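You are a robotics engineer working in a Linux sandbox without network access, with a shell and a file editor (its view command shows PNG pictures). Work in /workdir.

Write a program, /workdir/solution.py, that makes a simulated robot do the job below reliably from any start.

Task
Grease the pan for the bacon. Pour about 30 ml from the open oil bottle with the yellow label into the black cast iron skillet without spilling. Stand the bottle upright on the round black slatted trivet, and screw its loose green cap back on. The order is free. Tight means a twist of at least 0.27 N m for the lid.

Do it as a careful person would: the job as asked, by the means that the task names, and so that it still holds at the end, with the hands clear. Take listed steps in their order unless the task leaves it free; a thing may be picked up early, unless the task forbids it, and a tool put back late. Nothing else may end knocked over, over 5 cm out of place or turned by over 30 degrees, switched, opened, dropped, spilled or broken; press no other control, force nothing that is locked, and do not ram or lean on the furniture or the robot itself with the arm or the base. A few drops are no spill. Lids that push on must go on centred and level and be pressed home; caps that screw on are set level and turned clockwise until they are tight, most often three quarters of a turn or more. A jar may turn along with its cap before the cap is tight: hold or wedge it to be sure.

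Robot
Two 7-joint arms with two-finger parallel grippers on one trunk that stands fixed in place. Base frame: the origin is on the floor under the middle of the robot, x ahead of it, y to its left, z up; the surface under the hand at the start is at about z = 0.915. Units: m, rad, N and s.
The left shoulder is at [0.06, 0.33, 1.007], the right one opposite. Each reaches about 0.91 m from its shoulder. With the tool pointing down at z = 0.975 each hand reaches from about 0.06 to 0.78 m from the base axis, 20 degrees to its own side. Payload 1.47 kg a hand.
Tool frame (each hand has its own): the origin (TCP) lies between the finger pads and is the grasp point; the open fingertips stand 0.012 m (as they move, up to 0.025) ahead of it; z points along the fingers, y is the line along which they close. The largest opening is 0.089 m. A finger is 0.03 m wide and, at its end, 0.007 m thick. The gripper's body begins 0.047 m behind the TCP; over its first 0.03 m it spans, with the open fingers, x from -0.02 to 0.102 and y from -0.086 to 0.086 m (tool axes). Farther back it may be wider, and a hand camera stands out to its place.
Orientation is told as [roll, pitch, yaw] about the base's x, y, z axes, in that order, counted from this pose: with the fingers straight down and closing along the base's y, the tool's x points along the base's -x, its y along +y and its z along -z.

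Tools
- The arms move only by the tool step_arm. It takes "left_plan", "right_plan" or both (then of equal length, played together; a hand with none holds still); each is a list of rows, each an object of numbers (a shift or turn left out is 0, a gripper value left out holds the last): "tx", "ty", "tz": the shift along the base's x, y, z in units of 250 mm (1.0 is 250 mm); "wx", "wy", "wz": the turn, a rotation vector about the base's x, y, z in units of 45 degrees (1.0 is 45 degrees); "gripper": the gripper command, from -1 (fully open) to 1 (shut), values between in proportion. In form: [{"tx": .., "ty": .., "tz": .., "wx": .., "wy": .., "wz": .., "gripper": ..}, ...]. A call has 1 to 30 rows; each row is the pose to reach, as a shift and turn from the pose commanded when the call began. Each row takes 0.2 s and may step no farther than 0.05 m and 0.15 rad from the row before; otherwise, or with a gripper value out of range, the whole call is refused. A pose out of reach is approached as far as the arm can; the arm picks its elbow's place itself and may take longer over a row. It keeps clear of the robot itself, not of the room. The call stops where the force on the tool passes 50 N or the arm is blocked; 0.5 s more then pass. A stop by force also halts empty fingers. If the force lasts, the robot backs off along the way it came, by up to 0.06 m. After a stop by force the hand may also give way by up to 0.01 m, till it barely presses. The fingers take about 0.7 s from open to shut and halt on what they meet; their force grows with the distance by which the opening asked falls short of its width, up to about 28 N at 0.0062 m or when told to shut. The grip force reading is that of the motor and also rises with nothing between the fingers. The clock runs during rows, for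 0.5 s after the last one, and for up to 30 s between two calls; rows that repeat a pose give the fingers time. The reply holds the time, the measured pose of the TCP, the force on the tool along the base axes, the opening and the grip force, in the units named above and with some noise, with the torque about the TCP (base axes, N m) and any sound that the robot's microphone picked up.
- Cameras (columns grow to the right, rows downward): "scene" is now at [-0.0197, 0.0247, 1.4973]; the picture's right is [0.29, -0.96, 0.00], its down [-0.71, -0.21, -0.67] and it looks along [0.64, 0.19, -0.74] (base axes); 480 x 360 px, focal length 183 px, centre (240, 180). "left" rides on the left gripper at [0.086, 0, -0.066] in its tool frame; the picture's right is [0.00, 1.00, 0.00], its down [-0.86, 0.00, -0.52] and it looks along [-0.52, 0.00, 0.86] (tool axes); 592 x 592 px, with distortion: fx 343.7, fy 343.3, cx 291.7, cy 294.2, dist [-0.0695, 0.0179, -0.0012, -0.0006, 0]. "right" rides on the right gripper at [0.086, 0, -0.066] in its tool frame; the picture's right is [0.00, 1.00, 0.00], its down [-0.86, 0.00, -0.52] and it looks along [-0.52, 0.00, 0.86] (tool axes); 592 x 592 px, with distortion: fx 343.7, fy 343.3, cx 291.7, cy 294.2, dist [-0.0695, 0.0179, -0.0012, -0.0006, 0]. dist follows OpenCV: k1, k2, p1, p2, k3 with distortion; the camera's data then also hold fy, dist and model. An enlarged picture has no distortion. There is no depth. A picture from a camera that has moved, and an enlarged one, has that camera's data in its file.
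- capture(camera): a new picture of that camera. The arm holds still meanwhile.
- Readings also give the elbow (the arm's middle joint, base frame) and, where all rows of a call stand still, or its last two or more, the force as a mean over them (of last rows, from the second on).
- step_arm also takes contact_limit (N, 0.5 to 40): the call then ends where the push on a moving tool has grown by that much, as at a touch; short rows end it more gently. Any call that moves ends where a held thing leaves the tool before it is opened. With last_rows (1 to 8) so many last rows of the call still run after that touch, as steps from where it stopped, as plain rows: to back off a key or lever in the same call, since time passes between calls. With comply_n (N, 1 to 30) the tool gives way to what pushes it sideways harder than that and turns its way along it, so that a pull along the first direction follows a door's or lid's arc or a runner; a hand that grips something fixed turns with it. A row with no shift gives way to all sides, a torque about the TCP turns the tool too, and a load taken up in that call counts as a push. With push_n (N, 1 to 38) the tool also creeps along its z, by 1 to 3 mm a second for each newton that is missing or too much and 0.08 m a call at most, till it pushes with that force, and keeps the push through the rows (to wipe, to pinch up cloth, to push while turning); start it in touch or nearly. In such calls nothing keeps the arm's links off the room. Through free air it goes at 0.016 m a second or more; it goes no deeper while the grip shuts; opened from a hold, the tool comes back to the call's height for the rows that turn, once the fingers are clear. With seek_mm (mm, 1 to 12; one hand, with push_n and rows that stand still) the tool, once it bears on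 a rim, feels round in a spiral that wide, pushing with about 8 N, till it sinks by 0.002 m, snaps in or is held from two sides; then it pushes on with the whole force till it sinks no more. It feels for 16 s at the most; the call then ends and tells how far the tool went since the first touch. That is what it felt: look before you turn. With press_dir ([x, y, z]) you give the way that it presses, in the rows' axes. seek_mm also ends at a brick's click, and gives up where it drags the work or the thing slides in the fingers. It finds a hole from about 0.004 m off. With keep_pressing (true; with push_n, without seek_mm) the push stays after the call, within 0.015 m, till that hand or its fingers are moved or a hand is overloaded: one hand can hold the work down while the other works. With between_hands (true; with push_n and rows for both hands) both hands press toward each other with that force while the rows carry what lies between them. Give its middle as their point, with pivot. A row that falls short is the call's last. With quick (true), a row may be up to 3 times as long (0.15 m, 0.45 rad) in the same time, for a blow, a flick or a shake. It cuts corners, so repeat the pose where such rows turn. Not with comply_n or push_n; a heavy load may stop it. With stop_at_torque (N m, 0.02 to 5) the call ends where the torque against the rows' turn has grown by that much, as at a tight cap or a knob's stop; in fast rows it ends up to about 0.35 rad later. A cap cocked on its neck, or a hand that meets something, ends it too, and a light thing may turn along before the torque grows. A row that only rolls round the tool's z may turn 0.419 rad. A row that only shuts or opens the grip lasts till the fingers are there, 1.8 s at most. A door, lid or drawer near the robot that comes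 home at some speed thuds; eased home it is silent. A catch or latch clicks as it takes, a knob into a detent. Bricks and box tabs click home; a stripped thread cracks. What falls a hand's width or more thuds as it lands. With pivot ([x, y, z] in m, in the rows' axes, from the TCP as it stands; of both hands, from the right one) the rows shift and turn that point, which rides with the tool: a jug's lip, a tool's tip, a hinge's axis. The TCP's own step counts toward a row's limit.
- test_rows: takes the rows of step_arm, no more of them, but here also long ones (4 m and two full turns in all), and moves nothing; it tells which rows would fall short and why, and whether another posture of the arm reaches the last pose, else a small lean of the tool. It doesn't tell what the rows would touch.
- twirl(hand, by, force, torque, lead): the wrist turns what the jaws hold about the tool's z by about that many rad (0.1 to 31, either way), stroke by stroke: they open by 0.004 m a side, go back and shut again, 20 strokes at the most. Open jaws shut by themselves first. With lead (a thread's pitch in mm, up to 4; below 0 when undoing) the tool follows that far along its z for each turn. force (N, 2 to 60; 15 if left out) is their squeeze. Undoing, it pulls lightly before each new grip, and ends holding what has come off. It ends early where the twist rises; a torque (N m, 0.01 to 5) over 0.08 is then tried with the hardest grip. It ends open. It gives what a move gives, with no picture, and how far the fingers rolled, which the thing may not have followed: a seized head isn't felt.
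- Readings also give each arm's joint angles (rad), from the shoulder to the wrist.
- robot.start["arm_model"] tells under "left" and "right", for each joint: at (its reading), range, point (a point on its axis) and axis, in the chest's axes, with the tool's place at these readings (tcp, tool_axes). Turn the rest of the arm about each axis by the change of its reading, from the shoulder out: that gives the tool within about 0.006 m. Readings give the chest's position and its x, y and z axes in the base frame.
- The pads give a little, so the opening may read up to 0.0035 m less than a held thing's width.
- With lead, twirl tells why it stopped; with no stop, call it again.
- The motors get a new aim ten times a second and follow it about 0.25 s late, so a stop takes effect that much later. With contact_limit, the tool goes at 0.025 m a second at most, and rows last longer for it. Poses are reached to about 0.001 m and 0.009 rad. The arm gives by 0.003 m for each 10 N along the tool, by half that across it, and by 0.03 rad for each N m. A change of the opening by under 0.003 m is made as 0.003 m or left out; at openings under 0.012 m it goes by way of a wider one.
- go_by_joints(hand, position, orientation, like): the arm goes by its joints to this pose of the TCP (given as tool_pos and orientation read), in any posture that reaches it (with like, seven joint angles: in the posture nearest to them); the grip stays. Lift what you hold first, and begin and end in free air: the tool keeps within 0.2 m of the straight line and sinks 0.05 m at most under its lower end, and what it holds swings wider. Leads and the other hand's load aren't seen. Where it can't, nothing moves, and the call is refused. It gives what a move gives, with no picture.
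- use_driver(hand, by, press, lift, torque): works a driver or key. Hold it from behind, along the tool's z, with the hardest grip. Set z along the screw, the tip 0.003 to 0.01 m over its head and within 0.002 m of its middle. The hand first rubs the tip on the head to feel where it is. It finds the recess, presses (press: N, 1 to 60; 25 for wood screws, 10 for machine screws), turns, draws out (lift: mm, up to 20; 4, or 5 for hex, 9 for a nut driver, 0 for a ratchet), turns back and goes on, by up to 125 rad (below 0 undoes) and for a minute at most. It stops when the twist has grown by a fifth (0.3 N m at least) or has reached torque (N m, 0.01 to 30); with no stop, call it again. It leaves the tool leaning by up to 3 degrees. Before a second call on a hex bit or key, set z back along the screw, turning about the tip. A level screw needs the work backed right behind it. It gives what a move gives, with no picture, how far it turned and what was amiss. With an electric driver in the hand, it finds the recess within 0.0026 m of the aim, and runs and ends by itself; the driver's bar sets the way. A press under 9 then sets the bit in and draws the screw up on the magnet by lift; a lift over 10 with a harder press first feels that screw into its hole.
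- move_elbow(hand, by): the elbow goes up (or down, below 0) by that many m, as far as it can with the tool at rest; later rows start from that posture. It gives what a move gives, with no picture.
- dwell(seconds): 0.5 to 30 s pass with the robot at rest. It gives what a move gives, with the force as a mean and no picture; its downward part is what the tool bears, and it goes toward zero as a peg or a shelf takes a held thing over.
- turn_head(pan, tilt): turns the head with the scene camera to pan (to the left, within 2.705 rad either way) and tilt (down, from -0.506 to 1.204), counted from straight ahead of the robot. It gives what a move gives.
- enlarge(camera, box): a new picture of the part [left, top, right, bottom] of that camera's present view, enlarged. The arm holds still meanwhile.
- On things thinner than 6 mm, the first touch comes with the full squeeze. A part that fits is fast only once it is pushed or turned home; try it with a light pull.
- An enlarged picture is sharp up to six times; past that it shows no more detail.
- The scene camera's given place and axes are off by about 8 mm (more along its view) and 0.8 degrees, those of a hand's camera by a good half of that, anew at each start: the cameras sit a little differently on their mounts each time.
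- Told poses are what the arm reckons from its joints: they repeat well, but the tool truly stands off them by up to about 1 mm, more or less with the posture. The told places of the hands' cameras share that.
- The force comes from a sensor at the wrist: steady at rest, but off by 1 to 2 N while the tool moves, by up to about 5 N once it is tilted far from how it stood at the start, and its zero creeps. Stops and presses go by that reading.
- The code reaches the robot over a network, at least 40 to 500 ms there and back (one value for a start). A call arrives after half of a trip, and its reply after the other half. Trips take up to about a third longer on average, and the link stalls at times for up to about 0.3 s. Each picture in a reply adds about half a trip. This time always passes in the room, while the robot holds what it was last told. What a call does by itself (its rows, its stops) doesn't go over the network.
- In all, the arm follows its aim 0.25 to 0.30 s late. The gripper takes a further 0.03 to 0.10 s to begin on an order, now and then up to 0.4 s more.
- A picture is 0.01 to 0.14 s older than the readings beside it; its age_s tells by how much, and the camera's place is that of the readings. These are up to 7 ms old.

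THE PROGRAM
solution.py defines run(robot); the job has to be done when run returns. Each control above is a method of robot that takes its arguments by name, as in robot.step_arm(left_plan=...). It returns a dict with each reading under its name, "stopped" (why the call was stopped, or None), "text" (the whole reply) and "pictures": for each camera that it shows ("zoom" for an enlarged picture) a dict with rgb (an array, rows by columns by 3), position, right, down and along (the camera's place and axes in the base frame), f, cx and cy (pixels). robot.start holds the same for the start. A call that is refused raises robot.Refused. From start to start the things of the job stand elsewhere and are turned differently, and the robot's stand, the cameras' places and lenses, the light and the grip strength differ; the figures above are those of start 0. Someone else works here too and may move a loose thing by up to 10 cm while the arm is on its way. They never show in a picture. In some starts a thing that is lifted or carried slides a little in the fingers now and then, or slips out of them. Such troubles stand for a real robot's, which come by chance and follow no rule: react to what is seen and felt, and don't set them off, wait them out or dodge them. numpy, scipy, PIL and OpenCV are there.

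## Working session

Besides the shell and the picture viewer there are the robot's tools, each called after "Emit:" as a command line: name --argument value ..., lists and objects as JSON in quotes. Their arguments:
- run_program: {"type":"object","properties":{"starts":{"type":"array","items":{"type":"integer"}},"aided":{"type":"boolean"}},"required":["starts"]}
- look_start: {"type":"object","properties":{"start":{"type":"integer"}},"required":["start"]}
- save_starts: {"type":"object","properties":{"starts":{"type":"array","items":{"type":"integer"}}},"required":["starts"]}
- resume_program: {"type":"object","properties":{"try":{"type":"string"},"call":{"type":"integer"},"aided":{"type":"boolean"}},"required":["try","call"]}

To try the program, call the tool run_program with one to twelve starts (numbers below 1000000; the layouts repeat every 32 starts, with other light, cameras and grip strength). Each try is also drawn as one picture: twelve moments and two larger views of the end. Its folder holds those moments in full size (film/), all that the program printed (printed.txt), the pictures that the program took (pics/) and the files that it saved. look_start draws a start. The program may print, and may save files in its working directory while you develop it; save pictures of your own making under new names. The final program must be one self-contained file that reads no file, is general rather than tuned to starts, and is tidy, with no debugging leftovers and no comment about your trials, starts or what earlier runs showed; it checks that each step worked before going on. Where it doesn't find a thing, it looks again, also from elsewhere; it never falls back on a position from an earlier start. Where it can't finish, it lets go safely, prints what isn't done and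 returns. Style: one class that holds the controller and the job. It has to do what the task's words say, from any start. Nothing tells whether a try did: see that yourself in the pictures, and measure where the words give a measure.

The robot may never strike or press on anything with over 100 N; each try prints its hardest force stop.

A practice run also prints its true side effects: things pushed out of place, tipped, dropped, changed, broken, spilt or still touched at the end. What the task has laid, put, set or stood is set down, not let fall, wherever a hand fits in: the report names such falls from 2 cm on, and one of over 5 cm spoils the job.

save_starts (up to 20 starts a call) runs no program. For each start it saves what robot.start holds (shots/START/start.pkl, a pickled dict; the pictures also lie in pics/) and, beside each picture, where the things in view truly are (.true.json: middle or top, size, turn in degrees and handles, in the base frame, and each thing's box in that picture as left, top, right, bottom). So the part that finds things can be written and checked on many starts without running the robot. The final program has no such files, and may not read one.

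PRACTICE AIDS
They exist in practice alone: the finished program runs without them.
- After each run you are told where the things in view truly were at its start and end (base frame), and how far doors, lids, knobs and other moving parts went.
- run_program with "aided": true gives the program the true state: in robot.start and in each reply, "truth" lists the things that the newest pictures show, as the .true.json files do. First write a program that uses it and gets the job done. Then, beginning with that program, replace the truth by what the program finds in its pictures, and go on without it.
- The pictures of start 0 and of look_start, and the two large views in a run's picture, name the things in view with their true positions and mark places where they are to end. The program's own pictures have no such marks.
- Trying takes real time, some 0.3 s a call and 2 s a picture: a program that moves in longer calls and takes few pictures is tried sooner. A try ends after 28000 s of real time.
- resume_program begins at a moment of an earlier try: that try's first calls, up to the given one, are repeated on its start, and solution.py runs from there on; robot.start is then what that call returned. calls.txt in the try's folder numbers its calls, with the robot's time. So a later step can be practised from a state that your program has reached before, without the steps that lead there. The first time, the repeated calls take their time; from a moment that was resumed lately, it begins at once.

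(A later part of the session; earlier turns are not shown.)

```bash
cd /workdir; python dev/sumr.py 029 | cut -c1-1100; grep -n -B8 -A8 "50 N\|passed\|force stop" runs/029_start18/trace.txt | cut -c1-260 | head -50; grep -n "SHIFTED\|find_trivet\|is_over\|fit_trivet (\|TRUE trivet\|TRUE bottle" runs/029_start11/trace.txt | tail -14 | cut -c1-170
```

```text
9_start11 trivet 0.46 pan 0.46 ring 0.06 calibr 50.07 cap 0.61 | 0,0,0,0,2,6,10,16,21,27,28,30
     fit_ring LOW 0.06@16.6; reach_bottle False@16.6; grip_cap False@161.0; cap_is_seated False@245.7; seek[0.0011, 0.0017, -0.0115]; twirl ['4.224'] z1.2023; twirl ['-5.76']stopped: it has come off its thread and is still held'] z1.2104;  326.4['left hand out of reach, approached as far as the arm can: row 15 (row 15: joint 7 at its end (1 is at the shoulder); short by 0.; twirl ['4.538'] z1.2019; is_over_trivet False@371.1
9_start12 trivet 0.46 pan 0.37 ring 0.15 calibr 61.64 cap 0.62 | 0,0,0,0,0,2,6,11,16,24,29
     fit_ring LOW 0.15@15.0; reach_bottle False@15.0; grip_cap False@143.8; cap_is_seated False@216.6; seek[0.0002, 0.0025, -0.0115]; twirl ['4.224'] z1.2019; twirl ['-5.603']stopped: it has come off its thread and is still held'] z1.2099;  301.7['left hand out of reach, approached as far as the arm can: row 14 (row 14: joint 7 at its end (1 is at the shoulder); short by 0.;  303.0['left hand out of reach, approached as far as the arm can: row 3 (row 3: joint 7 at its end (1 is at the shoulder); short by 0.00; twirl ['4.538'] z1.2013; slid[16, 0, -1]@343.1; slid[17, 0, 0]@346.8; is_over_trivet False@348.3; slid[17, 0, 0]@353.8; slid[16, 0, -1]@356.5; slid[16, 0, 0]@366.3
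9_start13 trivet 0.50 pan 0.44 ring 0.02 calibr 54.77 cap 0.61 | 0,0,0,0,0,4,8,15,22,27,30
     fit_ring LOW 0.02@14.7; reach_bottle False@14.7; grip_cap False@161.2; twirl ['4.224'] z1.2006; twirl ['-5.777']stopped: it has come off its thread and is still held'] z1.2091;  326.6['left hand out of reach, approached as far as the arm can: row 14 (row 14: joint 7 at its end (1 is at the shoulder); short by 0.; twirl ['4.538'] z1.2017; is_over_trivet False@376.5
9_start15 trivet 0.45 pan 0.47 ring 0.10 calibr 43.19 cap 0.59 | 0,0,0,1,3,11,21,26,30
     fit_ring LOW 0.10@14.5; reach_bottle False@14.5; grip_cap False@134.7; cap_is_seated False@209.0; seek[0.0014, 0.0009, -0.0112]; twirl ['4.625'] z1.2023; twirl ['-5.777']stopped: it has come off its thread and is still held'] z1.2104;  293.2["left hand out of reach, approached as far as the arm can: row 14 (row 14: the arm would meet the robot's body; short by 0.0 m an; twirl ['4.52'] z1.2012; is_over_trivet False@337.9
9_start17 trivet 0.49 pan 0.39 ring 0.05 calibr 57.90 cap 0.60 | 0,0,0,0,0,5,14,21,31
     fit_ring LOW 0.05@19.1; reach_bottle False@19.1; grip_cap False@174.1; cap_is_seated False@269.3; seek[-0.0001, -0.0004, -0.0001]; twirl ['4.66'] z1.2021; twirl ['-5.777']stopped: it has come off its thread and is still held'] z1.2106;  375.0['left hand out of reach, approached as far as the arm can: row 14 (row 14: joint 7 at its end (1 is at the shoulder); short by 0.; twirl ['4.555'] z1.2012; is_over_trivet False@434.3
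9_start18 trivet 0.41 pan 0.41 ring 0.01 calibr 60.97 cap 0.64 | 0,0,0,0,0,2,7,12,17,19,29
     fit_ring LOW 0.01@31.6; reach_bottle False@33.6; grip_cap False@187.9; cap_is_seated False@280.2; seek[0.0016, 0.0025, -0.0116]; twirl ['4.224'] z1.2022; twirl ['-5.603']stopped: it has come off its thread and is still held'] z1.2102;  371.1['left hand out of reach, approached as far as the arm can: row 14 (row 14: joint 7 at its end (1 is at the shoulder); short by 0.;  372.7['left hand out of reach, approached as far as the arm can: row 3 (row 3: joint 7 at its end (1 is at the shoulder); short by 0.00;  380.3['stops so far: 1, the hardest at 50 N', 'stopped in row 10 (right hand): the force on the tool passed its limit at 50 N (the read;  382.8['stops so far: 1, the hardest at 50 N'];  384.1['stops so far: 1, the hardest at 50 N']; twirl ['4.538'] z1.2011;  404.2['stops so far: 1, the hardest at 50 N'];  405.8['stops so far: 1, the hardest at 50 N'];  408.6['stops so far: 1, the harde
258- 374.6      search fit_cap [0.4106, 0.1047, 1.2273] 0.79 
259- 374.6    see_cap_in_hand (<view 54>) -> True
260- 374.6      search fit_ring [0.412, 0.1034, 1.1695] 0.83 
261- 374.6    fit_ring (<view 54>,[0.4114, 0.1034, 1.1695],(0.022,0.022,0),<arr>) -> [0.412, 0.1034, 1.1695]
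262- 374.6   locate_neck () -> [0.4117, 0.1032]
263- 376.9    TRUE lid [0.412, 0.103, 1.205] -47.0 1 in hand [0.0001, -0.0006, 0.0192]
264- 376.9      search fit_cap [0.4119, 0.1043, 1.2038] 0.83 
265- 376.9    see_cap_in_hand (<view 55>) -> True
266: 380.3    CALL 166 step_arm [0.4107, 0.1008, 1.0176] [0.4113, 0.1023, 1.2051] ['stops so far: 1, the hardest at 50 N', 'stopped in row 10 (right hand): the force on the tool passed its limit at 50 N (the readings are from after the stop); the commanded pos
267- 380.3     TRUE lid [0.411, 0.103, 1.188] -47.0 0 in hand [-0.0, 0.0007, 0.0171]
268- 380.3       search fit_cap [0.4109, 0.104, 1.1862] 0.64 
269- 380.3     see_cap_in_hand (<view 56>) -> True
270- 380.3    cap_is_seated () -> True
271- 380.3   seat_cap ([0.4117, 0.1032]) -> True
272: 382.8     CALL 168 step_arm [0.4106, 0.1001, 1.0174] [0.4114, 0.1026, 1.2068] ['stops so far: 1, the hardest at 50 N']
273- 382.8    grip (left,0.046) -> 0.0461
274: 384.1    CALL 169 step_arm [0.4107, 0.1001, 1.0175] [0.4116, 0.1031, 1.2041] ['stops so far: 1, the hardest at 50 N']
275: 402.1    CALL 170 twirl [0.4106, 0.1001, 1.0175] [0.411, 0.1025, 1.2011] ['stops so far: 1, the hardest at 50 N', 'fingers rolled: 4.538', 'strokes: 3', 'stopped: the twist at the wrist rose to the torque asked for']
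276- 402.1   tighten_cap ([0.4117, 0.1032],2) -> True
277: 404.2    CALL 171 step_arm [0.4106, 0.1001, 1.0175] [0.411, 0.1025, 1.2011] ['stops so far: 1, the hardest at 50 N']
278- 404.2   grip (left,0.0887) -> 0.0887
279: 405.8    CALL 172 step_arm [0.4107, 0.1, 1.0175] [0.4113, 0.1023, 1.2607] ['stops so far: 1, the hardest at 50 N']
280: 408.6    CALL 173 step_arm [0.4107, 0.1001, 1.0175] [0.2804, 0.3205, 1.2695] ['stops so far: 1, the hardest at 50 N']
281: 411.7     CALL 174 go_by_joints [0.4107, 0.0998, 1.0176] [0.2806, 0.4204, 1.3401] ['stops so far: 1, the hardest at 50 N']
282- 411.7    change_posture (left,[0.28, 0.42, 1.34],<arr>,(0,-0.4,0,1.4,0,2,-2)) -> None
283- 411.7   rest_left () -> None
284- 411.7   TRUE lid [0.411, 0.102, 1.183] 29.0 0 
285- 411.7    search fit_cap [0.4141, 0.1023, 1.1795] 0.93 
286- 411.7  cap_bottle () -> True
287- 411.7 persist (<locals>) -> True
288: 415.5    CALL 176 step_arm [0.411, 0.1007, 1.1507] [0.2803, 0.4204, 1.3402] ['stops so far: 1, the hardest at 50 N']
289- 415.5     TRUE bottle [0.411, 0.102, 1.184] -106.0 0 in hand [0.0333, -0.0004, 0.0018]
290- 415.5     TRUE lid [0.412, 0.102, 1.315] 30.0 0 
291- 415.5      search fit_cap [0.412, 0.1024, 1.3139] 0.91 
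292- 415.5    check_hold () -> True
293- 415.5   take_bottle () -> None
294: 420.5    CALL 178 step_arm [0.4323, -0.3017, 1.1497] [0.2803, 0.4204, 1.3402] ['stops so far: 1, the hardest at 50 N']
295- 420.5     TRUE bottle [0.433, -0.299, 1.184] -120.0 1 in hand [0.0343, -0.0005, 0.0027]
296- 420.5     TRUE lid [0.434, -0.297, 1.315] 15.0 1 
297- 420.5      search fit_cap [0.4341, -0.2976, 1.3128] 0.98 
298- 420.5    check_hold () -> True
299- 420.5   carry ([0.432, -0.3011, 0.928]) -> None
300: 422.8    CALL 180 turn_head [0.4323, -0.3013, 1.1496] [0.2803, 0.4203, 1.3402] ['stops so far: 1, the hardest at 50 N']
301- 422.8      search fit_trivet [0.366, -0.2326, 0.928] 0.94 
302- 422.8    fit_trivet (<view 60>,[0.432, -0.3011, 0.928],(0.128,0.128,0),0.22) -> [0.366, -0.2326, 0.928]
303- 422.8   is_over_trivet (0.007) -> False
304: 425.8    CALL 182 step_arm [0.4323, -0.302, 1.3207] [0.2803, 0.4203, 1.3402] ['stops so far: 1, the hardest at 50 N']
305: 427.2    CALL 183 step_arm [0.4395, -0.2604, 1.3196] [0.2802, 0.4203, 1.3403] ['stops so far: 1, the hardest at 50 N']
306- 427.2   rest_right () -> None
307: 429.0    CALL 184 turn_head [0.4394, -0.2603, 1.3194] [0.2803, 0.4204, 1.3402] ['stops so far: 1, the hardest at 50 N']
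280: 367.1     TRUE bottle [0.412, 0.13, 1.185] -57.0 0 in hand [0.0351, 0.001, 0.0044]
285: 369.5     TRUE bottle [0.337, 0.01, 1.185] -34.0 0 in hand [0.0347, -0.0001, 0.0039]
291: 371.1    fit_trivet (<view 59>,[0.3376, 0.0069, 0.928],(0.128,0.128,0),0.22) -> [0.3351, -0.0741, 0.928]
292: 371.1   is_over_trivet (0.007) -> False
294: 378.1    TRUE bottle [0.441, -0.256, 1.355] -61.0 0 in hand [0.0351, -0.0001, 0.0047]
297: 378.1    fit_trivet (<view 60>,(0.47,-0.1),(0.3,0.55,0),0.5) -> [0.3385, -0.074, 0.928]
298: 378.1   find_trivet () -> [0.3385, -0.074, 0.928]
299: 381.9     TRUE bottle [0.338, -0.069, 1.185] -34.0 0 in hand [0.0355, 0.0006, 0.0047]
305: 383.6    fit_trivet (<view 62>,[0.3385, -0.074, 0.928],(0.128,0.128,0),0.22) -> [0.336, -0.0795, 0.928]
306: 383.6   is_over_trivet (0.01) -> True
312: 392.7    TRUE bottle [0.339, -0.072, 1.072] -33.0 4 in hand [0.0353, 0.0002, 0.005]
315: 392.7    fit_trivet (<view 63>,[0.336, -0.0795, 0.928],(0.128,0.128,0),0.22) -> [0.337, -0.0785, 0.928]
316: 392.7   is_over_trivet (0.025) -> True
320: 403.3   TRUE bottle [0.337, -0.062, 1.069] -35.0 0 
```

```bash
cd /workdir; wc -l dev/job.py; sed -n 1,400p dev/job.py
```

```text
1059 dev/job.py
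"""Pour 30 ml of oil into the skillet, cap the bottle and stand it on the trivet.

The right hand holds the bottle from the side. The left hand watches the puddle in the
skillet and afterwards screws the cap on. Units are m, rad, N and s unless a name says otherwise.
"""
import warnings

import cv2
import numpy as np
from scipy.spatial.transform import Rotation

UP = np.array([0.0, 0.0, 1.0])
NOUGHT = np.zeros(3)
TOOL_DOWN = np.diag([-1.0, 1.0, -1.0])
CIRCLE = np.linspace(0, 2 * np.pi, 60, endpoint=False)
HALF_CIRCLE = np.linspace(-1.6, 1.6, 21)

# The robot.
SHOULDER = {"left": np.array([0.06, 0.33]), "right": np.array([0.06, -0.33])}
HAND_CAMERA = np.array([0.086, 0.0, -0.066])
FULL_OPENING = 0.0887
LEFT_DOWN_POSTURE = [0.0, -0.4, 0.0, 1.4, 0.0, 2.0, -2.0]
LEFT_SIDE_POSTURE = [0.0, -0.2, 0.0, 1.8, 1.4, 1.4, -1.7]
RIGHT_SIDE_POSTURE = [-0.5, -0.4, 0.0, 2.1, 1.4, 1.6, -1.9]
LEFT_REST = np.array([0.28, 0.42, 1.34])
LEFT_ASIDE = np.array([0.52, 0.42, 1.33])
RIGHT_REST = np.array([0.44, -0.26, 1.32])
RIGHT_WAIT = np.array([0.42, -0.36, 1.15])
# Outline of one open finger in the tool frame: each edge's ends and its outward direction.
FINGER_EDGES = [
    ((0.0145, 0.0524, 0.0115), (0.0145, 0.0524, -0.0015), (0.0, 1.0, 0.0)),
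    ((0.0145, 0.0464, 0.0125), (0.0145, 0.0514, 0.0125), (0.7, 0.0, 0.7)),
    ((0.0125, 0.0444, 0.0120), (-0.0122, 0.0444, 0.0120), (0.0, -0.9, 0.4)),
    ((-0.0142, 0.0444, 0.0090), (-0.0142, 0.0444, -0.0330), (-0.4, -0.9, 0.0)),
]

# The things. Heights on the bottle count from its foot; the skillet's circles are (radius, z).
COUNTER = 0.915
TRIVET_TOP = 0.933
TRIVET_RADIUS = 0.09
PAN_RIM = (0.126, 0.972)
PAN_FLOOR = (0.098, 0.928)
BOTTLE_HEIGHT = 0.273
RING_HEIGHT = 0.2545
RING_RADIUS = 0.0177
CAP_HEIGHT = 0.018
CAP_RADIUS = 0.0183
CAP_AND_RING_HEIGHT = 0.0244

# The job.
GRIP_HEIGHT = 0.105
CARRY_Z = 1.15
CAP_GRIP_Z = COUNTER + 0.027
CAP_ON_RIM_Z = COUNTER + BOTTLE_HEIGHT + CAP_HEIGHT / 2
CAP_TURN_Z = CAP_ON_RIM_Z + 0.007
CAPPING_SPOT = np.array([0.41, 0.1])
TIPPING_SPOT = np.array([0.43, -0.05])
CAP_YAWS = (0.1, 0.1 + np.pi / 2)
TARGET_ML = 30.0
OIL_FILM = 0.0022
OIL_NEWTON_PER_ML = 0.009
OIL_ML_PER_DEGREE = 43.0
TIGHT_TWIST = 0.4


class Job:
    """The robot's controller, its perception and the steps of the job."""

    def __init__(self, robot):
        self.robot = robot
        self.state = dict(robot.start)
        self.mount = {hand: NOUGHT for hand in SHOULDER}
        self.backdrop = {hand: robot.start["pictures"][hand]["rgb"].mean(2) for hand in SHOULDER}
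        self.head_fix = np.eye(3)
        self.wide_view = {}
        self.trivet = None
        self.tare = 0.0
        self.bottle_held = False
        self.neck_in_hand = None
        self.cap_held = False
        self.cap_depth = None
        self.capped = False
        self.dry_tint = None
        self.poured_ml = 0.0

    # ---------------------------------------------------------------- geometry

    @staticmethod
    def at(point, z):
        return np.array([point[0], point[1], z])

    @staticmethod
    def apart(a, b):
        return float(np.hypot(a[0] - b[0], a[1] - b[1]))

    @staticmethod
    def downward(yaw):
        return Rotation.from_rotvec(yaw * UP).as_matrix() @ TOOL_DOWN

    @staticmethod
    def sideways(yaw, roll=0.0, pitch=0.0):
        """Tool axes with the fingers level along `yaw` and the camera on top."""
        ahead = np.array([np.cos(yaw), np.sin(yaw), 0.0])
        level = np.column_stack([UP, np.cross(ahead, UP), ahead])
        return level @ Rotation.from_euler("yz", [pitch, roll]).as_matrix()

    @staticmethod
    def heading(point):
        """The yaw at which the right arm comfortably holds a thing at `point` from the side."""
        dx, dy = point[:2] - SHOULDER["right"]
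        reach, hand, bend = np.hypot(dx, dy), 0.28, np.radians(48)
        wrist = np.sqrt(max(0.0, reach ** 2 - (hand * np.sin(bend)) ** 2)) - hand * np.cos(bend)
        wrist = np.clip(wrist, 0.34, 0.6)
        cosine = (reach ** 2 + hand ** 2 - wrist ** 2) / (2 * reach * hand)
        return np.arctan2(dy, dx) + np.arccos(np.clip(cosine, -1, 1))

    @staticmethod
    def arc(radius, z, angles=CIRCLE):
        return np.stack([radius * np.cos(angles), radius * np.sin(angles), np.full_like(angles, z)], -1)

    @staticmethod
    def lattice(spans, step):
        ticks = [step * np.arange(-round(span / step), round(span / step) + 1) for span in spans]
        return np.stack(np.meshgrid(*ticks, indexing="ij"), -1).reshape(-1, 3)

    def search(self, score, centre, spans, step, least, axes=np.eye(3)):
        """The best scoring point in a box round `centre`, found coarse to fine; None if it scores too little."""
        for _ in range(3):
            points = centre + self.lattice(spans, step) @ axes.T
            scores = score(points)
            centre, spans, step = points[scores.argmax()], step * np.sign(spans), step / 4
        return centre if scores.max() > least else None

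    # ---------------------------------------------------------------- motion

    def call(self, control, **arguments):
        reply = getattr(self.robot, control)(**arguments)
        self.state.update(reply)
        return reply

    def place(self, hand):
        return np.array(self.state[hand + "_tool_pos"])

    def axes(self, hand):
        return Rotation.from_euler("xyz", self.state[hand + "_orientation"]).as_matrix() @ TOOL_DOWN

    def rows(self, hand, steps, **options):
        """Play rows of (shift, rotation vector); returns why they were stopped, or None."""
        names = ("tx", "ty", "tz", "wx", "wy", "wz")
        plan = [dict(zip(names, np.r_[shift / 0.25, turn / (np.pi / 4)].tolist())) for shift, turn in steps]
        return self.call("step_arm", **{hand + "_plan": plan}, **options)["stopped"]

    def glide(self, hand, goal, axes=None, speed=0.14, spin=0.45, **options):
        """Go straight towards a pose with a soft start and end; returns why it stopped, or None."""
        shift = goal - self.place(hand)
        turn = NOUGHT if axes is None else Rotation.from_matrix(axes @ self.axes(hand).T).as_rotvec()
        count = max(2.0, np.linalg.norm(shift) / speed / 0.2, np.linalg.norm(turn) / spin / 0.2)
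        legs = int(np.ceil(count / 30))
        time = np.linspace(0, 1, int(np.ceil(count / legs)) + 1)[1:]
        steps = [(share * shift, share * turn) for share in (3 - 2 * time) * time ** 2 / legs]
        for _ in range(legs):
            stopped = self.rows(hand, steps, **options)
            if stopped:
                return stopped
        return None

    def move(self, hand, goal, axes=None, within=0.012, **options):
        """Go to a pose through free air, and make sure that the hand got there."""
        for _ in range(2):
            stopped = self.glide(hand, goal, axes, **options)
            if stopped:
                break
            if np.linalg.norm(self.place(hand) - goal) < within:
                return
        raise RuntimeError(f"the {hand} hand did not get to {np.round(goal, 2)}: {stopped or 'out of reach'}")

    def settle(self, hand, goal, axes):
        """Go to a pose as exactly as the arm can."""
        for _ in range(3):
            self.move(hand, goal, axes, speed=0.05)
            if self.apart(self.place(hand), goal) < 0.0006:
                return

    def rise(self, hand, z, **options):
        if self.place(hand)[2] < z - 0.008:
            self.move(hand, self.at(self.place(hand), z), within=0.03, **options)

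    def change_posture(self, hand, goal, axes, posture):
        """Go by the joints to near a pose, in a given posture; where the arm finds no such way, go straight."""
        orientation = Rotation.from_matrix(axes @ TOOL_DOWN).as_euler("xyz").tolist()
        for shift in ([0, 0, 0], [0.04, 0, 0], [0.04, 0.04, -0.02], [-0.04, 0, -0.02]):
            try:
                reply = self.call("go_by_joints", hand=hand, position=np.add(goal, shift).tolist(),
                                  orientation=orientation, like=posture)
            except self.robot.Refused:
                continue
            if not reply["stopped"]:
                return
        self.move(hand, goal, axes, within=0.05)

    def grip(self, hand, opening):
        """Drive the fingers to an opening; returns the one that they reach."""
        self.call("step_arm", **{hand + "_plan": [{"gripper": 1 - 2 * opening / FULL_OPENING}] * 4})
        return self.state[hand + "_width"]

    def weight(self, seconds=0.5):
        """The downward force that the bottle puts on the resting right hand."""
        return -self.call("dwell", seconds=seconds)["right_mean force"][2] - self.tare

    def rest_left(self):
        """Take the left hand straight up off what it worked on and then aside, with the elbow up again."""
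        if self.axes("left")[2, 2] > -0.8:
            self.rise("left", 1.24)
            self.move("left", LEFT_ASIDE, within=0.05)
        elif self.apart(self.place("left"), LEFT_REST) > 0.07:
            self.rise("left", 1.26 if self.place("left")[2] > 1.15 else 1.13)
            self.move("left", self.at(LEFT_REST, 1.27) - [0.0, 0.1, 0.0], within=0.05)
        else:
            return
        self.change_posture("left", LEFT_REST, self.downward(0.6), LEFT_DOWN_POSTURE)

    def rest_right(self):
        """Take the right hand up and aside, and unwind its upper arm if many moves have turned it."""
        if np.linalg.norm(self.place("right") - RIGHT_REST) > 0.07:
            self.rise("right", RIGHT_REST[2])
            self.move("right", RIGHT_REST, self.sideways(1.3), within=0.04, speed=0.12)
            if abs(self.stance("right")[2]) > 0.8:
                self.change_posture("right", RIGHT_REST, self.sideways(1.3), RIGHT_SIDE_POSTURE)

    def get_ready(self):
        """Bring both hands up and out of the head's view, the right one pointing sideways, and look round."""
        self.change_posture("left", LEFT_REST, self.downward(0.6), LEFT_DOWN_POSTURE)
        self.move("right", np.array([0.35, -0.3, 1.35]), self.downward(0.0), within=0.04)
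        self.change_posture("right", RIGHT_REST, self.sideways(1.3), RIGHT_SIDE_POSTURE)
        self.trivet = self.find_trivet()

    # ---------------------------------------------------------------- cameras

    def stance(self, camera):
        return np.array(self.state["head pan, tilt" if camera == "scene" else camera + "_joint angles"])

    def view(self, camera, box=None):
        """A new picture, with the camera's place and axes corrected for its mount."""
        if box is None:
            view = self.wide_view[camera] = dict(self.robot.capture(camera=camera)["pictures"][camera])
        else:
            view = dict(self.robot.enlarge(camera=camera, box=box)["pictures"]["zoom"])
        view["axes"] = np.array([view["right"], view["down"], view["along"]], float)
        view["eye"] = np.array(view["position"], float)
        view["camera"], view["stance"] = camera, self.stance(camera)
        if camera == "scene":
            view["axes"] = self.head_fix @ view["axes"]
            return view
        if box is None and self.state[camera + "_width"] > FULL_OPENING - 0.001:
            self.calibrate_hand_camera(camera, view)
        view["eye"] = view["eye"] + self.axes(camera) @ self.mount[camera]
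        return view

    def calibrate_hand_camera(self, hand, view):
        """Find how far the camera sits off its told place from the outline of the open fingers."""
        self.backdrop[hand] = np.maximum(self.backdrop[hand], view["rgb"].mean(2))
        image = cv2.GaussianBlur(self.backdrop[hand].astype(np.float32), (0, 0), 1.5)
        edge = np.concatenate([np.linspace(a, b, 10) for a, b, _ in FINGER_EDGES])
        out = 0.0008 * np.repeat([normal for _, _, normal in FINGER_EDGES], 10, axis=0)
        edge, out = (np.r_[half, half * [1, -1, 1]] for half in (edge, out))
        place, axes = self.place(hand), self.axes(hand)

        def contrast(offsets):
            outer, inner = (self.sample(view, image, place + (edge + side - offsets[:, None]) @ axes.T)
                            for side in (out, -out))
            return (outer - inner).mean(1)

        offset = self.search(contrast, NOUGHT, [0.0135] * 3, 0.0015, 25)
        if offset is not None:
            self.mount[hand] = offset

    def calibrate_head(self, view, seen, true):
        """Turn the head camera's axes so that a point seen at `seen` lies where it truly is."""
        a, b = (view["axes"] @ (p - view["eye"]) / np.linalg.norm(p - view["eye"]) for p in (seen, true))
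        self.head_fix = Rotation.from_rotvec(np.cross(b, a)).as_matrix() @ self.head_fix

    def look(self, pan, tilt=0.75):
        """Turn the head and take its picture."""
        if np.abs(self.stance("scene") - [pan, tilt]).max() > 0.02:
            self.call("turn_head", pan=float(pan), tilt=float(tilt))
        return self.view("scene")

    def views(self):
        """Pictures of the counter from ever new directions, for a thing that is not found yet."""
        for pan, tilt in ((0.0, 0.75), (0.45, 0.8), (-0.45, 0.8)):
            yield self.look(pan, tilt)
        yield self.view("left")
        yield self.view("right")
        yield self.look(0.0, 0.9)

    def close_up(self, camera, point, reach):
        """An enlarged picture that shows at least `reach` round a point."""
        def box_in(view):
            height, width = view["rgb"].shape[:2]
            half = reach * view["f"] / np.linalg.norm(point - view["eye"]) * np.array([width / height, 1])
            middle = self.project(view, point)
            box = np.r_[middle - half, middle + half]
            return box, np.clip(box, 0, [width, height] * 2)

        wide = self.wide_view.get(camera)
        if wide is None or np.abs(wide["stance"] - self.stance(camera)).max() > 0.01:
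            wide = self.view(camera)
        wanted, box = box_in(wide)
        if camera == "scene" and (wanted != box).any():
            dx, dy, dz = point - wide["eye"]
            wanted, box = box_in(self.look(np.arctan2(dy, dx), min(1.2, np.arctan2(-dz, np.hypot(dx, dy)))))
        return self.view(camera, box.round().astype(int).tolist() if (box[2:] - box[:2]).min() > 8 else None)

    @staticmethod
    def project(view, points):
        local = (points - view["eye"]) @ view["axes"].T
        depth = np.maximum(local[..., 2], 1e-3)
        x, y = np.clip(local[..., 0] / depth, -3, 3), np.clip(local[..., 1] / depth, -3, 3)
        if view.get("dist") is not None:
            k1, k2, p1, p2, k3 = view["dist"]
            r = x * x + y * y
            gain = 1 + r * (k1 + r * (k2 + r * k3))
            x, y = (x * gain + 2 * p1 * x * y + p2 * (r + 2 * x * x),
                    y * gain + 2 * p2 * x * y + p1 * (r + 2 * y * y))
        return np.stack([view["f"] * x + view["cx"], view.get("fy", view["f"]) * y + view["cy"]], -1)

    def sample(self, view, image, points):
        """The image's values where a table of points appears in it; zero outside the picture."""
        pixels = self.project(view, points).astype(np.float32)
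        image = image.astype(np.float32)
        return np.concatenate([cv2.remap(image, part[..., 0], part[..., 1], cv2.INTER_LINEAR)
                               for part in np.array_split(pixels, len(pixels) // 20000 + 1)])

    @staticmethod
    def smooth(view, blur):
        return cv2.GaussianBlur(view["rgb"].astype(np.float32), (0, 0), blur)

    def balanced(self, view):
        """The picture's colours as shares of the white counter's."""
        image = self.smooth(view, 0.8)
        strip = [0.45, 0.0, COUNTER] + self.lattice([0.12, 0.4, 0], 0.01)
        colours = self.sample(view, image, strip[:, None])[:, 0]
        colours = colours[colours.min(1) > 0]
        if len(colours) < 20:
            colours = image.reshape(-1, 3)
        bright = colours[colours.mean(1) >= np.percentile(colours.mean(1), 60)]
        return image / np.maximum(np.median(bright, axis=0), 1)

    def greenness(self, view, blur):
        red, green, blue = np.log(self.smooth(view, 0.7) + 12).transpose(2, 0, 1)
        return cv2.GaussianBlur(np.clip(5 * (green - np.maximum(red, blue) - 0.03), 0, 1), (0, 0), blur)

    # ---------------------------------------------------------------- perception

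    def fit_ring(self, view, centre, spans, axes=np.eye(3)):
        """The middle of the thin green ring on the open bottle's neck, whose axis is `axes`' z, or None."""
        image = self.greenness(view, 0.0005 * view["f"] / np.linalg.norm(centre - view["eye"]))
        eye = (view["eye"] - centre) @ axes
        up, front = np.sign(eye[2]), np.arctan2(eye[1], eye[0]) + HALF_CIRCLE
        bands = (np.concatenate([self.arc(RING_RADIUS, z, front) for z in (-0.001, 0.0, 0.001)]),
                 self.arc(RING_RADIUS + 0.004, -0.005 * up, front), self.arc(RING_RADIUS - 0.004, 0.006 * up, front))

        def match(points):
            ring, below, above = (self.sample(view, image, points[:, None] + band @ axes.T).mean(1) for band in bands)
            return ring - np.maximum(below, above)

        return self.search(match, centre, spans, 0.002, 0.45 if view["camera"] == "scene" else 0.17, axes)

    def fit_cap(self, view, centre, spans, axes=np.eye(3), height=CAP_HEIGHT):
        """The middle of a green cylinder with the cap's outline, seen from above, or None."""
        pixel = np.linalg.norm(centre - view["eye"]) / view["f"]
        image, margin = self.greenness(view, 0.0009 / pixel), max(0.0015, pixel)

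        def match(points):
            eye = (view["eye"] - points.mean(0)) @ axes
            front = np.arctan2(eye[1], eye[0]) + HALF_CIRCLE
            outlines = (np.r_[self.arc(CAP_RADIUS + grow, -height / 2 - grow, front),
                              self.arc(CAP_RADIUS - 0.0017 + grow, height / 2 - 0.0005 + grow, front + np.pi)]
                        for grow in (-margin, margin))
            inside, outside = (self.sample(view, image, points[:, None] + line @ axes.T) for line in outlines)
            return (inside - outside).mean(1)

        return self.search(match, centre, spans, 1.5 * margin, 0.52, axes)

    def neck_height(self):
        """How high over the bottle's foot the middle of the green on its neck is."""
        return RING_HEIGHT + (0.01 if self.capped else 0.0)

    def fit_neck(self, view, centre, spans, axes=np.eye(3)):
        if self.capped:
            return self.fit_cap(view, centre, spans, axes, CAP_AND_RING_HEIGHT)
        return self.fit_ring(view, centre, spans, axes)

    def fit_standing_neck(self, view, near, reach, surface=COUNTER):
        return self.fit_neck(view, self.at(near, surface + self.neck_height()), [reach, reach, 0])

    def see_neck(self, near, surface=COUNTER):
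        """The standing bottle's neck as the head sees it near a place, or None; and the picture."""
        view = self.close_up("scene", self.at(near, surface + RING_HEIGHT), 0.07)
        return self.fit_standing_neck(view, near, 0.04, surface), view
```

```bash
cd /workdir; sed -n 400,760p dev/job.py
```

```text
        return self.fit_standing_neck(view, near, 0.04, surface), view

    def bottle_candidates(self, view):
        """Places on the counter with amber oil under and over a bright label, best first."""
        colours = self.balanced(view)
        red, _, blue = np.log(colours + 0.06).transpose(2, 0, 1)
        amber = np.clip(3 * (red - blue) - 0.2, 0, 1) * (colours.mean(2) < 0.7)
        label = np.clip(4 * (colours[..., 1] - 0.35), 0, 1)
        counter = np.clip(4 * (colours[..., 2] - 0.4), 0, 1)
        places = [0.47, 0.05, COUNTER] + self.lattice([0.32, 0.55, 0], 0.005)
        towards = view["eye"] - places
        front = np.arctan2(towards[:, 1], towards[:, 0])[:, None] + np.linspace(-1, 1, 7)

        def band(image, radius, heights):
            return np.mean([self.sample(view, image, places[:, None] + self.arc(radius, z, front)).mean(1)
                            for z in heights], axis=0)

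        scores = (band(counter, 0.05, [0.0]) * band(amber, 0.036, [0.012, 0.022, 0.032])
                  * band(label, 0.037, [0.06, 0.08, 0.1, 0.115]) * band(amber, 0.036, [0.14, 0.15]))
        candidates = []
        while len(candidates) < 3 and scores.max() > 0.1:
            candidates.append(places[scores.argmax()])
            scores[np.linalg.norm(places - candidates[-1], axis=1) < 0.06] = 0
        return candidates

    def find_bottle(self):
        for view in self.views():
            for place in self.bottle_candidates(view):
                neck, _ = self.see_neck(place)
                if neck is not None:
                    return neck
        raise RuntimeError("no standing oil bottle was found")

    def fit_loose_cap(self, view, centre, spans):
        """The cap on the counter: lying flat, or else a lone green patch of its size, as when it is on its side."""
        flat = self.fit_cap(view, self.at(centre, COUNTER + CAP_HEIGHT / 2), spans)
        if flat is not None:
            return flat
        centre = self.at(centre, COUNTER + CAP_RADIUS)
        image = self.greenness(view, 0.007 * view["f"] / np.linalg.norm(centre - view["eye"]))

        def match(points):
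            green = self.sample(view, image, points[:, None] + np.r_[[NOUGHT], self.arc(0.04, 0.0, CIRCLE[::4])])
            return green[:, 0] - green[:, 1:].max(1)

        return self.search(match, centre, spans, 0.004, 0.55)

    def find_cap(self):
        for view in self.views():
            cap = self.fit_loose_cap(view, [0.44, 0.1], [0.3, 0.6, 0])
            if cap is not None:
                return cap
        raise RuntimeError("the cap was not found")

    def fit_trivet(self, view, centre, spans, least):
        """The middle of a black disc of the trivet's size on the bright counter, or None."""
        colours = self.balanced(view)
        dark = np.clip(5 * (0.6 - colours.mean(2)), 0, 1)
        black = dark * np.clip(10 * (0.2 - colours[..., 0] + colours[..., 2]), 0, 1)
        slats = np.concatenate([self.arc(share * TRIVET_RADIUS, 0.0, CIRCLE[::2]) for share in (0.35, 0.65, 0.9)])
        bands = ((black, self.arc(TRIVET_RADIUS - 0.005, 0.0)), (dark, self.arc(TRIVET_RADIUS + 0.011, 0.0)),
                 (black, slats))

        def match(points):
            rim, beside, inside = (self.sample(view, image, points[:, None] + band) for image, band in bands)
            return (rim * (1 - beside)).mean(1) * inside.mean(1)

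        return self.search(match, self.at(centre, TRIVET_TOP - 0.005), spans, 0.008, least)

    def find_trivet(self):
        for view in self.views():
            trivet = self.fit_trivet(view, [0.47, -0.1], [0.3, 0.55, 0], 0.5)
            if trivet is not None:
                return trivet
        raise RuntimeError("the trivet was not found")

    def fit_pan(self, view, centre, reach, least):
        """The skillet's middle from the faint edges of its rim and of its floor, or None."""
        image = np.log(self.smooth(view, 1.2).mean(2) + 10)
        gx, gy = cv2.Sobel(image, cv2.CV_32F, 1, 0) / 8, cv2.Sobel(image, cv2.CV_32F, 0, 1) / 8
        field = np.dstack([gx * gx - gy * gy, 2 * gx * gy]) / (gx * gx + gy * gy + 1e-4)[..., None]
        field = cv2.GaussianBlur(field, (0, 0), 1.2)

        def match(points):
            total = 0.0
            for (radius, z), share in ((PAN_RIM, 0.6), (PAN_FLOOR, 0.4)):
                circle = points[:, None] + self.arc(radius, z - PAN_FLOOR[1])
                pixels = self.project(view, circle)
                tangent = np.roll(pixels, 1, axis=1) - np.roll(pixels, -1, axis=1)
                tx, ty = (tangent / (np.linalg.norm(tangent, axis=2, keepdims=True) + 1e-9)).transpose(2, 0, 1)
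                seen = self.sample(view, field, circle)
                total = total + share * (seen[..., 0] * (ty * ty - tx * tx) - 2 * seen[..., 1] * tx * ty).mean(1)
            return total

        return self.search(match, self.at(centre, PAN_FLOOR[1]), [reach, reach, 0], 0.003, least)

    def find_pan(self):
        self.look(0.0)
        for middle in ([0.8, -0.08], [0.8, 0.08], [0.8, -0.24], [0.95, -0.08]):
            pan = self.fit_pan(self.close_up("scene", self.at(middle, 0.95), 0.22), middle, 0.24, 0.22)
            if pan is not None:
                return pan
        return self.watch_pan(np.array([0.8, -0.08, PAN_FLOOR[1]]))

    def find_free_spot(self, views, wanted=CAPPING_SPOT, length=0.0, cap=None):
        """A place near `wanted` with bare counter round it and for `length` to its left; `cap` counts as bare."""
        places = [0.44, 0.1, COUNTER] + self.lattice([0.3, 0.3, 0], 0.005).reshape(121, 121, 3)
        stretch = np.linalg.norm(places[..., :2] - SHOULDER["left"], axis=2) - self.apart(wanted, SHOULDER["left"])
        for view in views:
            bare = self.sample(view, self.balanced(view).min(2), places) > 0.45
            if cap is not None:
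                bare |= np.linalg.norm(places - cap, axis=2) < 0.05
            room = 0.005 * cv2.distanceTransform(np.pad(bare, 1).astype(np.uint8), cv2.DIST_L2, 5)[1:-1, 1:-1]
            room = np.min([np.roll(room, -cells, axis=1) for cells in range(1 + round(length / 0.005))], axis=0)
            usable = (room > 0.07) & (stretch < 0.042)
            if usable.any():
                merit = np.minimum(room, 0.12) - 0.3 * np.linalg.norm(places[..., :2] - wanted, axis=2)
                return places[usable][merit[usable].argmax()]
        raise RuntimeError("no free place was found on the counter")

    # ---------------------------------------------------------------- the bottle

    def right_yaw(self):
        x, y, _ = self.axes("right")[:, 2]
        return np.arctan2(y, x)

    def tilt(self):
        return np.arccos(np.clip(self.axes("right")[2, 0], -1, 1))

    def slide(self):
        """How far the bottle has slid down in the fingers."""
        return max(0.0, self.neck_height() - GRIP_HEIGHT - np.linalg.norm(self.neck_in_hand))

    def reach_bottle(self):
        """Bring the open right hand round the bottle; False if the bottle was not where it was seen."""
        self.rest_right()
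        seen = self.find_bottle()
        axes = self.sideways(self.heading(seen))
        ahead = axes[:, 2]
        self.move("right", self.at(seen, 1.32) - 0.13 * ahead, axes, within=0.04)
        self.move("right", self.at(seen, 1.2) - 0.12 * ahead, axes)
        view, mount = self.view("right"), self.mount["right"]
        neck = self.fit_standing_neck(view, seen, 0.05)
        if neck is None:
            return False
        stand_off = self.at(neck, COUNTER + GRIP_HEIGHT) - 0.085 * ahead
        if self.glide("right", stand_off, axes, speed=0.04, contact_limit=6):
            return False
        # Down here the fingers stand out against the counter, which gives the best calibration.
        self.view("right")
        view["eye"] = view["eye"] + axes @ (self.mount["right"] - mount)
        neck = self.fit_standing_neck(view, neck, 0.015)
        if neck is None:
            return False
        middle = self.at(neck, COUNTER + GRIP_HEIGHT)
        self.settle("right", middle - 0.07 * ahead, axes)
        again, head_view = self.see_neck(seen)
        if again is not None and self.apart(again, seen) < 0.004:
            self.calibrate_head(head_view, again, neck)
            if not self.glide("right", middle - 0.002 * ahead, axes, speed=0.04, contact_limit=5):
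                again, _ = self.see_neck(neck)
                if again is not None and self.apart(again, middle) < 0.012:
                    return True
        self.move("right", stand_off, axes, speed=0.05)
        return False

    def shut_on_bottle(self):
        self.tare += self.weight()
        self.bottle_held = 0.06 < self.grip("right", 0.0) < 0.085
        self.neck_in_hand = np.array([self.neck_height() - GRIP_HEIGHT, 0.0, 0.002])
        if not self.bottle_held:
            self.release_bottle()
        return self.bottle_held

    def release_bottle(self):
        """Open the right hand and draw it back from the bottle."""
        self.grip("right", FULL_OPENING)
        self.bottle_held = False
        back = -0.09 * self.sideways(self.right_yaw())[:, 2]
        self.move("right", self.place("right") + back, speed=0.06, within=0.03)

    def check_hold(self, camera="scene"):
        """See where the bottle now sits in the fingers; if its body has left them, let go and return False."""
        place, axes = self.place("right"), self.axes("right")
        if self.state["right_width"] < 0.06:
            if self.state["right_width"] > 0.02 and self.weight() > 2.5:
                self.glide("right", self.at(place, COUNTER + 0.16), speed=0.02, contact_limit=5)
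            self.release_bottle()
            return False
        expected = place + axes @ (self.neck_in_hand - [0.015, 0, 0])
        for reach in (0.04, 0.09):
            view = self.close_up(camera, expected, reach + 0.04)
            neck = self.fit_neck(view, expected, [0, reach, reach], axes[:, [1, 2, 0]])
            if neck is not None:
                self.neck_in_hand = (neck - place) @ axes
                break
        return True

    def take_bottle(self):
        """Grip the bottle and lift it; where it slides in the fingers, set it down and grip it anew."""
        for attempt in range(8):
            if self.bottle_held or (self.reach_bottle() and self.shut_on_bottle()):
                self.glide("right", self.at(self.place("right"), CARRY_Z), speed=0.06)
                if not self.check_hold():
                    continue
                if self.slide() < 0.014 + 0.003 * attempt:
                    return
                self.set_down(COUNTER)
                self.grip_anew()
        raise RuntimeError("the bottle could not be picked up")

    def carry(self, place, yaw=None):
        """Carry the upright bottle over a place."""
        height = CARRY_Z + self.slide()
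        self.rise("right", height, speed=0.06)
        axes = self.sideways(self.heading(place) if yaw is None else yaw)
        self.move("right", self.at(place, height), axes, speed=0.12)
        if not self.check_hold():
            raise RuntimeError("the bottle slipped out of the hand on the way")

    def set_down(self, surface):
        """Lower the bottle, plumb, until the surface under it bears it."""
        lean = np.arctan2(self.neck_in_hand[2], self.neck_in_hand[0])
        axes = self.sideways(self.right_yaw(), pitch=lean if abs(lean) > 0.07 else 0.0)
        lowest = self.at(self.place("right"), surface + GRIP_HEIGHT - 0.008)
        if self.place("right")[2] > lowest[2] + self.slide() + 0.06:
            self.move("right", lowest + (self.slide() + 0.05) * UP, axes, speed=0.08)
        for _ in range(3):
            self.glide("right", lowest, axes, speed=0.02, contact_limit=5)
            if self.lower_until(2.0):
                gap = self.place("right")[2] - surface - GRIP_HEIGHT
                if gap < 0.008 or (self.check_hold() and gap - self.slide() < 0.012):
                    return
                break
        raise RuntimeError("the bottle found no proper footing")

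    def lower_until(self, weight):
        """Lower the right hand by hairs until it bears less than `weight`; False if it does not."""
        for _ in range(5):
            excess = self.weight() - weight
            if excess < 0:
                return True
            self.rows("right", [(-min(0.004, 0.0006 + excess / 3000) * UP, NOUGHT)] * 2)
        return False

    def grip_anew(self):
        """Let the bottle stand on the counter by itself for a moment, then hold it at the proper height."""
        self.grip("right", FULL_OPENING)
        self.bottle_held = False
        place, axes = self.place("right"), self.sideways(self.right_yaw())
        neck, _ = self.see_neck(place)
        ahead = 0.0 if neck is None else np.clip((neck - place) @ axes[:, 2] - 0.002, -0.02, 0.02)
        goal = self.at(place, COUNTER + GRIP_HEIGHT) + (ahead if abs(ahead) > 0.005 else 0.0) * axes[:, 2]
        self.move("right", goal, axes, speed=0.04)
        return self.shut_on_bottle()

    def stand_upright(self):
        if self.bottle_held:
            goal, yaw = self.at(self.place("right"), CARRY_Z + self.slide()), self.right_yaw()
            for roll in (0.5, 0.0):
                if self.tilt() > roll + 0.2:
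                    self.move("right", goal, self.sideways(yaw, roll), spin=0.3)

    # ---------------------------------------------------------------- pouring

    @staticmethod
    def pouring_yaw(pan):
        """The right hand's yaw at the skillet: across the robot, as far as the arm's reach allows."""
        for yaw in np.radians([68, 60, 52, 44]):
            ahead, aside = np.array([np.cos(yaw), np.sin(yaw)]), np.array([np.sin(yaw), -np.cos(yaw)])
            if np.linalg.norm(pan[:2] - 0.17 * aside - 0.25 * ahead - SHOULDER["right"]) < 0.63:
                break
        return yaw

    def pouring_place(self, pan, yaw):
        """Where the hand has to be for the tilted bottle's mouth to hang over the skillet's middle."""
        neck = self.neck_in_hand
        mouth = neck * (1 + (BOTTLE_HEIGHT - RING_HEIGHT) / np.linalg.norm(neck))
        return self.at(pan - self.sideways(yaw, np.radians(82)) @ mouth, 1.11)

    def watch_pan(self, pan):
        """Point the left camera at the skillet from beside the bottle; returns the skillet's middle."""
        for bearing, slope, distance in ((110, 48, 0.5), (116, 44, 0.55), (104, 52, 0.46)):
            bearing, slope = np.radians([bearing, slope])
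            axes = self.sideways(bearing - np.radians(170), pitch=np.radians(34) - slope)
            eye = pan + distance * self.arc(np.cos(slope), np.sin(slope), np.array([bearing]))[0]
            if self.axes("left")[2, 2] < -0.8:
                self.change_posture("left", LEFT_ASIDE, axes, LEFT_SIDE_POSTURE)
            self.move("left", eye - axes @ HAND_CAMERA, axes, within=0.1)
            for reach in (0.08, 0.19):
                seen = self.fit_pan(self.close_up("left", pan + 0.02 * UP, reach + 0.09), pan, reach, 0.38)
                if seen is not None:
                    return seen
        raise RuntimeError("the skillet was not found")

    def aim(self, pan, yaw):
        """Bring the tilted bottle's mouth over the skillet, as both are now; returns the skillet's middle."""
        for _ in range(4):
            if not self.check_hold("left"):
                break
            seen = self.fit_pan(self.close_up("left", pan + 0.02 * UP, 0.17), pan, 0.12, 0.36)
            pan = self.watch_pan(pan) if seen is None else seen
            place = self.pouring_place(pan, yaw)
            if self.apart(place, self.place("right")) < 0.012:
                return pan
            self.move("right", place, speed=0.04)
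        raise RuntimeError("the bottle's mouth could not be brought over the skillet")

    def floor_tint(self, pan, yaw):
        """The skillet's middle, and how yellow its floor is in a plan of 1 mm a pixel. Aims anew if it was moved."""
        for _ in range(3):
            view = self.close_up("left", pan + 0.02 * UP, 0.15)
            seen = self.fit_pan(view, pan, 0.012, 0.28)
            if seen is not None and self.apart(seen, pan) < 0.008:
                plan = (pan + self.lattice([0.11, 0.11, 0], 0.001)).reshape(221, 221, 3)
                colours = cv2.GaussianBlur(self.sample(view, view["rgb"], plan), (0, 0), 2)
                return pan, np.log(colours[..., :2].mean(2) + 3) - np.log(colours[..., 2] + 3)
            pan = self.aim(pan, yaw)
        raise RuntimeError("the skillet was lost from sight")

    def puddle_ml(self, tint):
        """The oil in the skillet: the area that has turned yellow, times the film's depth."""
        radius = np.hypot(*np.mgrid[-110:111, -110:111]) / 1000
        change = tint - self.dry_tint
        change -= np.median(change[(radius > PAN_FLOOR[0] - 0.008) & (radius < 0.11)])
        wet = ((change > 0.13) & (radius < PAN_FLOOR[0])).astype(np.uint8)
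        outlines, _ = cv2.findContours(cv2.morphologyEx(wet, cv2.MORPH_OPEN, np.ones((5, 5), np.uint8)),
                                       cv2.RETR_EXTERNAL, cv2.CHAIN_APPROX_SIMPLE)
        return OIL_FILM * max((cv2.contourArea(cv2.convexHull(outline)) for outline in outlines), default=0.0)

    def dose(self, steeper, seconds):
        """Tip the bottle to a little more than last time, hold it there, and tip it back."""
        back = np.radians(3)
        top = back + steeper
        angles = [top / 2] + [top] * (1 + round(seconds / 0.2)) + [top - back / 2, top - back]
        axis = self.axes("right")[:, 2]
        if self.rows("right", [(NOUGHT, angle * axis) for angle in angles]):
            raise RuntimeError("the pouring hand was stopped")

    def meter_oil(self, pan, yaw, steepest):
        """Pour in short doses, each sized by what the one before added to the puddle; True once it is enough."""
        full_weight = self.weight(1.0) + OIL_NEWTON_PER_ML * self.poured_ml
        pan, tint = self.floor_tint(pan, yaw)
        if self.poured_ml < 0.5:
            self.dry_tint = tint
        steeper, seconds, flowing = 0.0, 1.0, False
        for _ in range(40):
            self.dose(np.radians(steeper), seconds)
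            lost_ml = (full_weight - self.weight(1.0)) / OIL_NEWTON_PER_ML
            pan, tint = self.floor_tint(pan, yaw)
            added = max(0.0, self.puddle_ml(tint) - self.poured_ml)
            self.poured_ml += added
            if self.poured_ml > TARGET_ML - 1.5 or lost_ml > self.poured_ml + 150 or self.tilt() > steepest:
                break
            flowing = flowing or added > 0.5
            if flowing:
                flow = added / (seconds + 0.2)
                boost = 0.5 if flow < 1.5 else 0.0
                steeper = added / OIL_ML_PER_DEGREE + boost
                seconds = float(np.clip(0.9 * (TARGET_ML - self.poured_ml) / (flow + 5 * boost) - 0.2, 0.2, 2.0))
            else:
```

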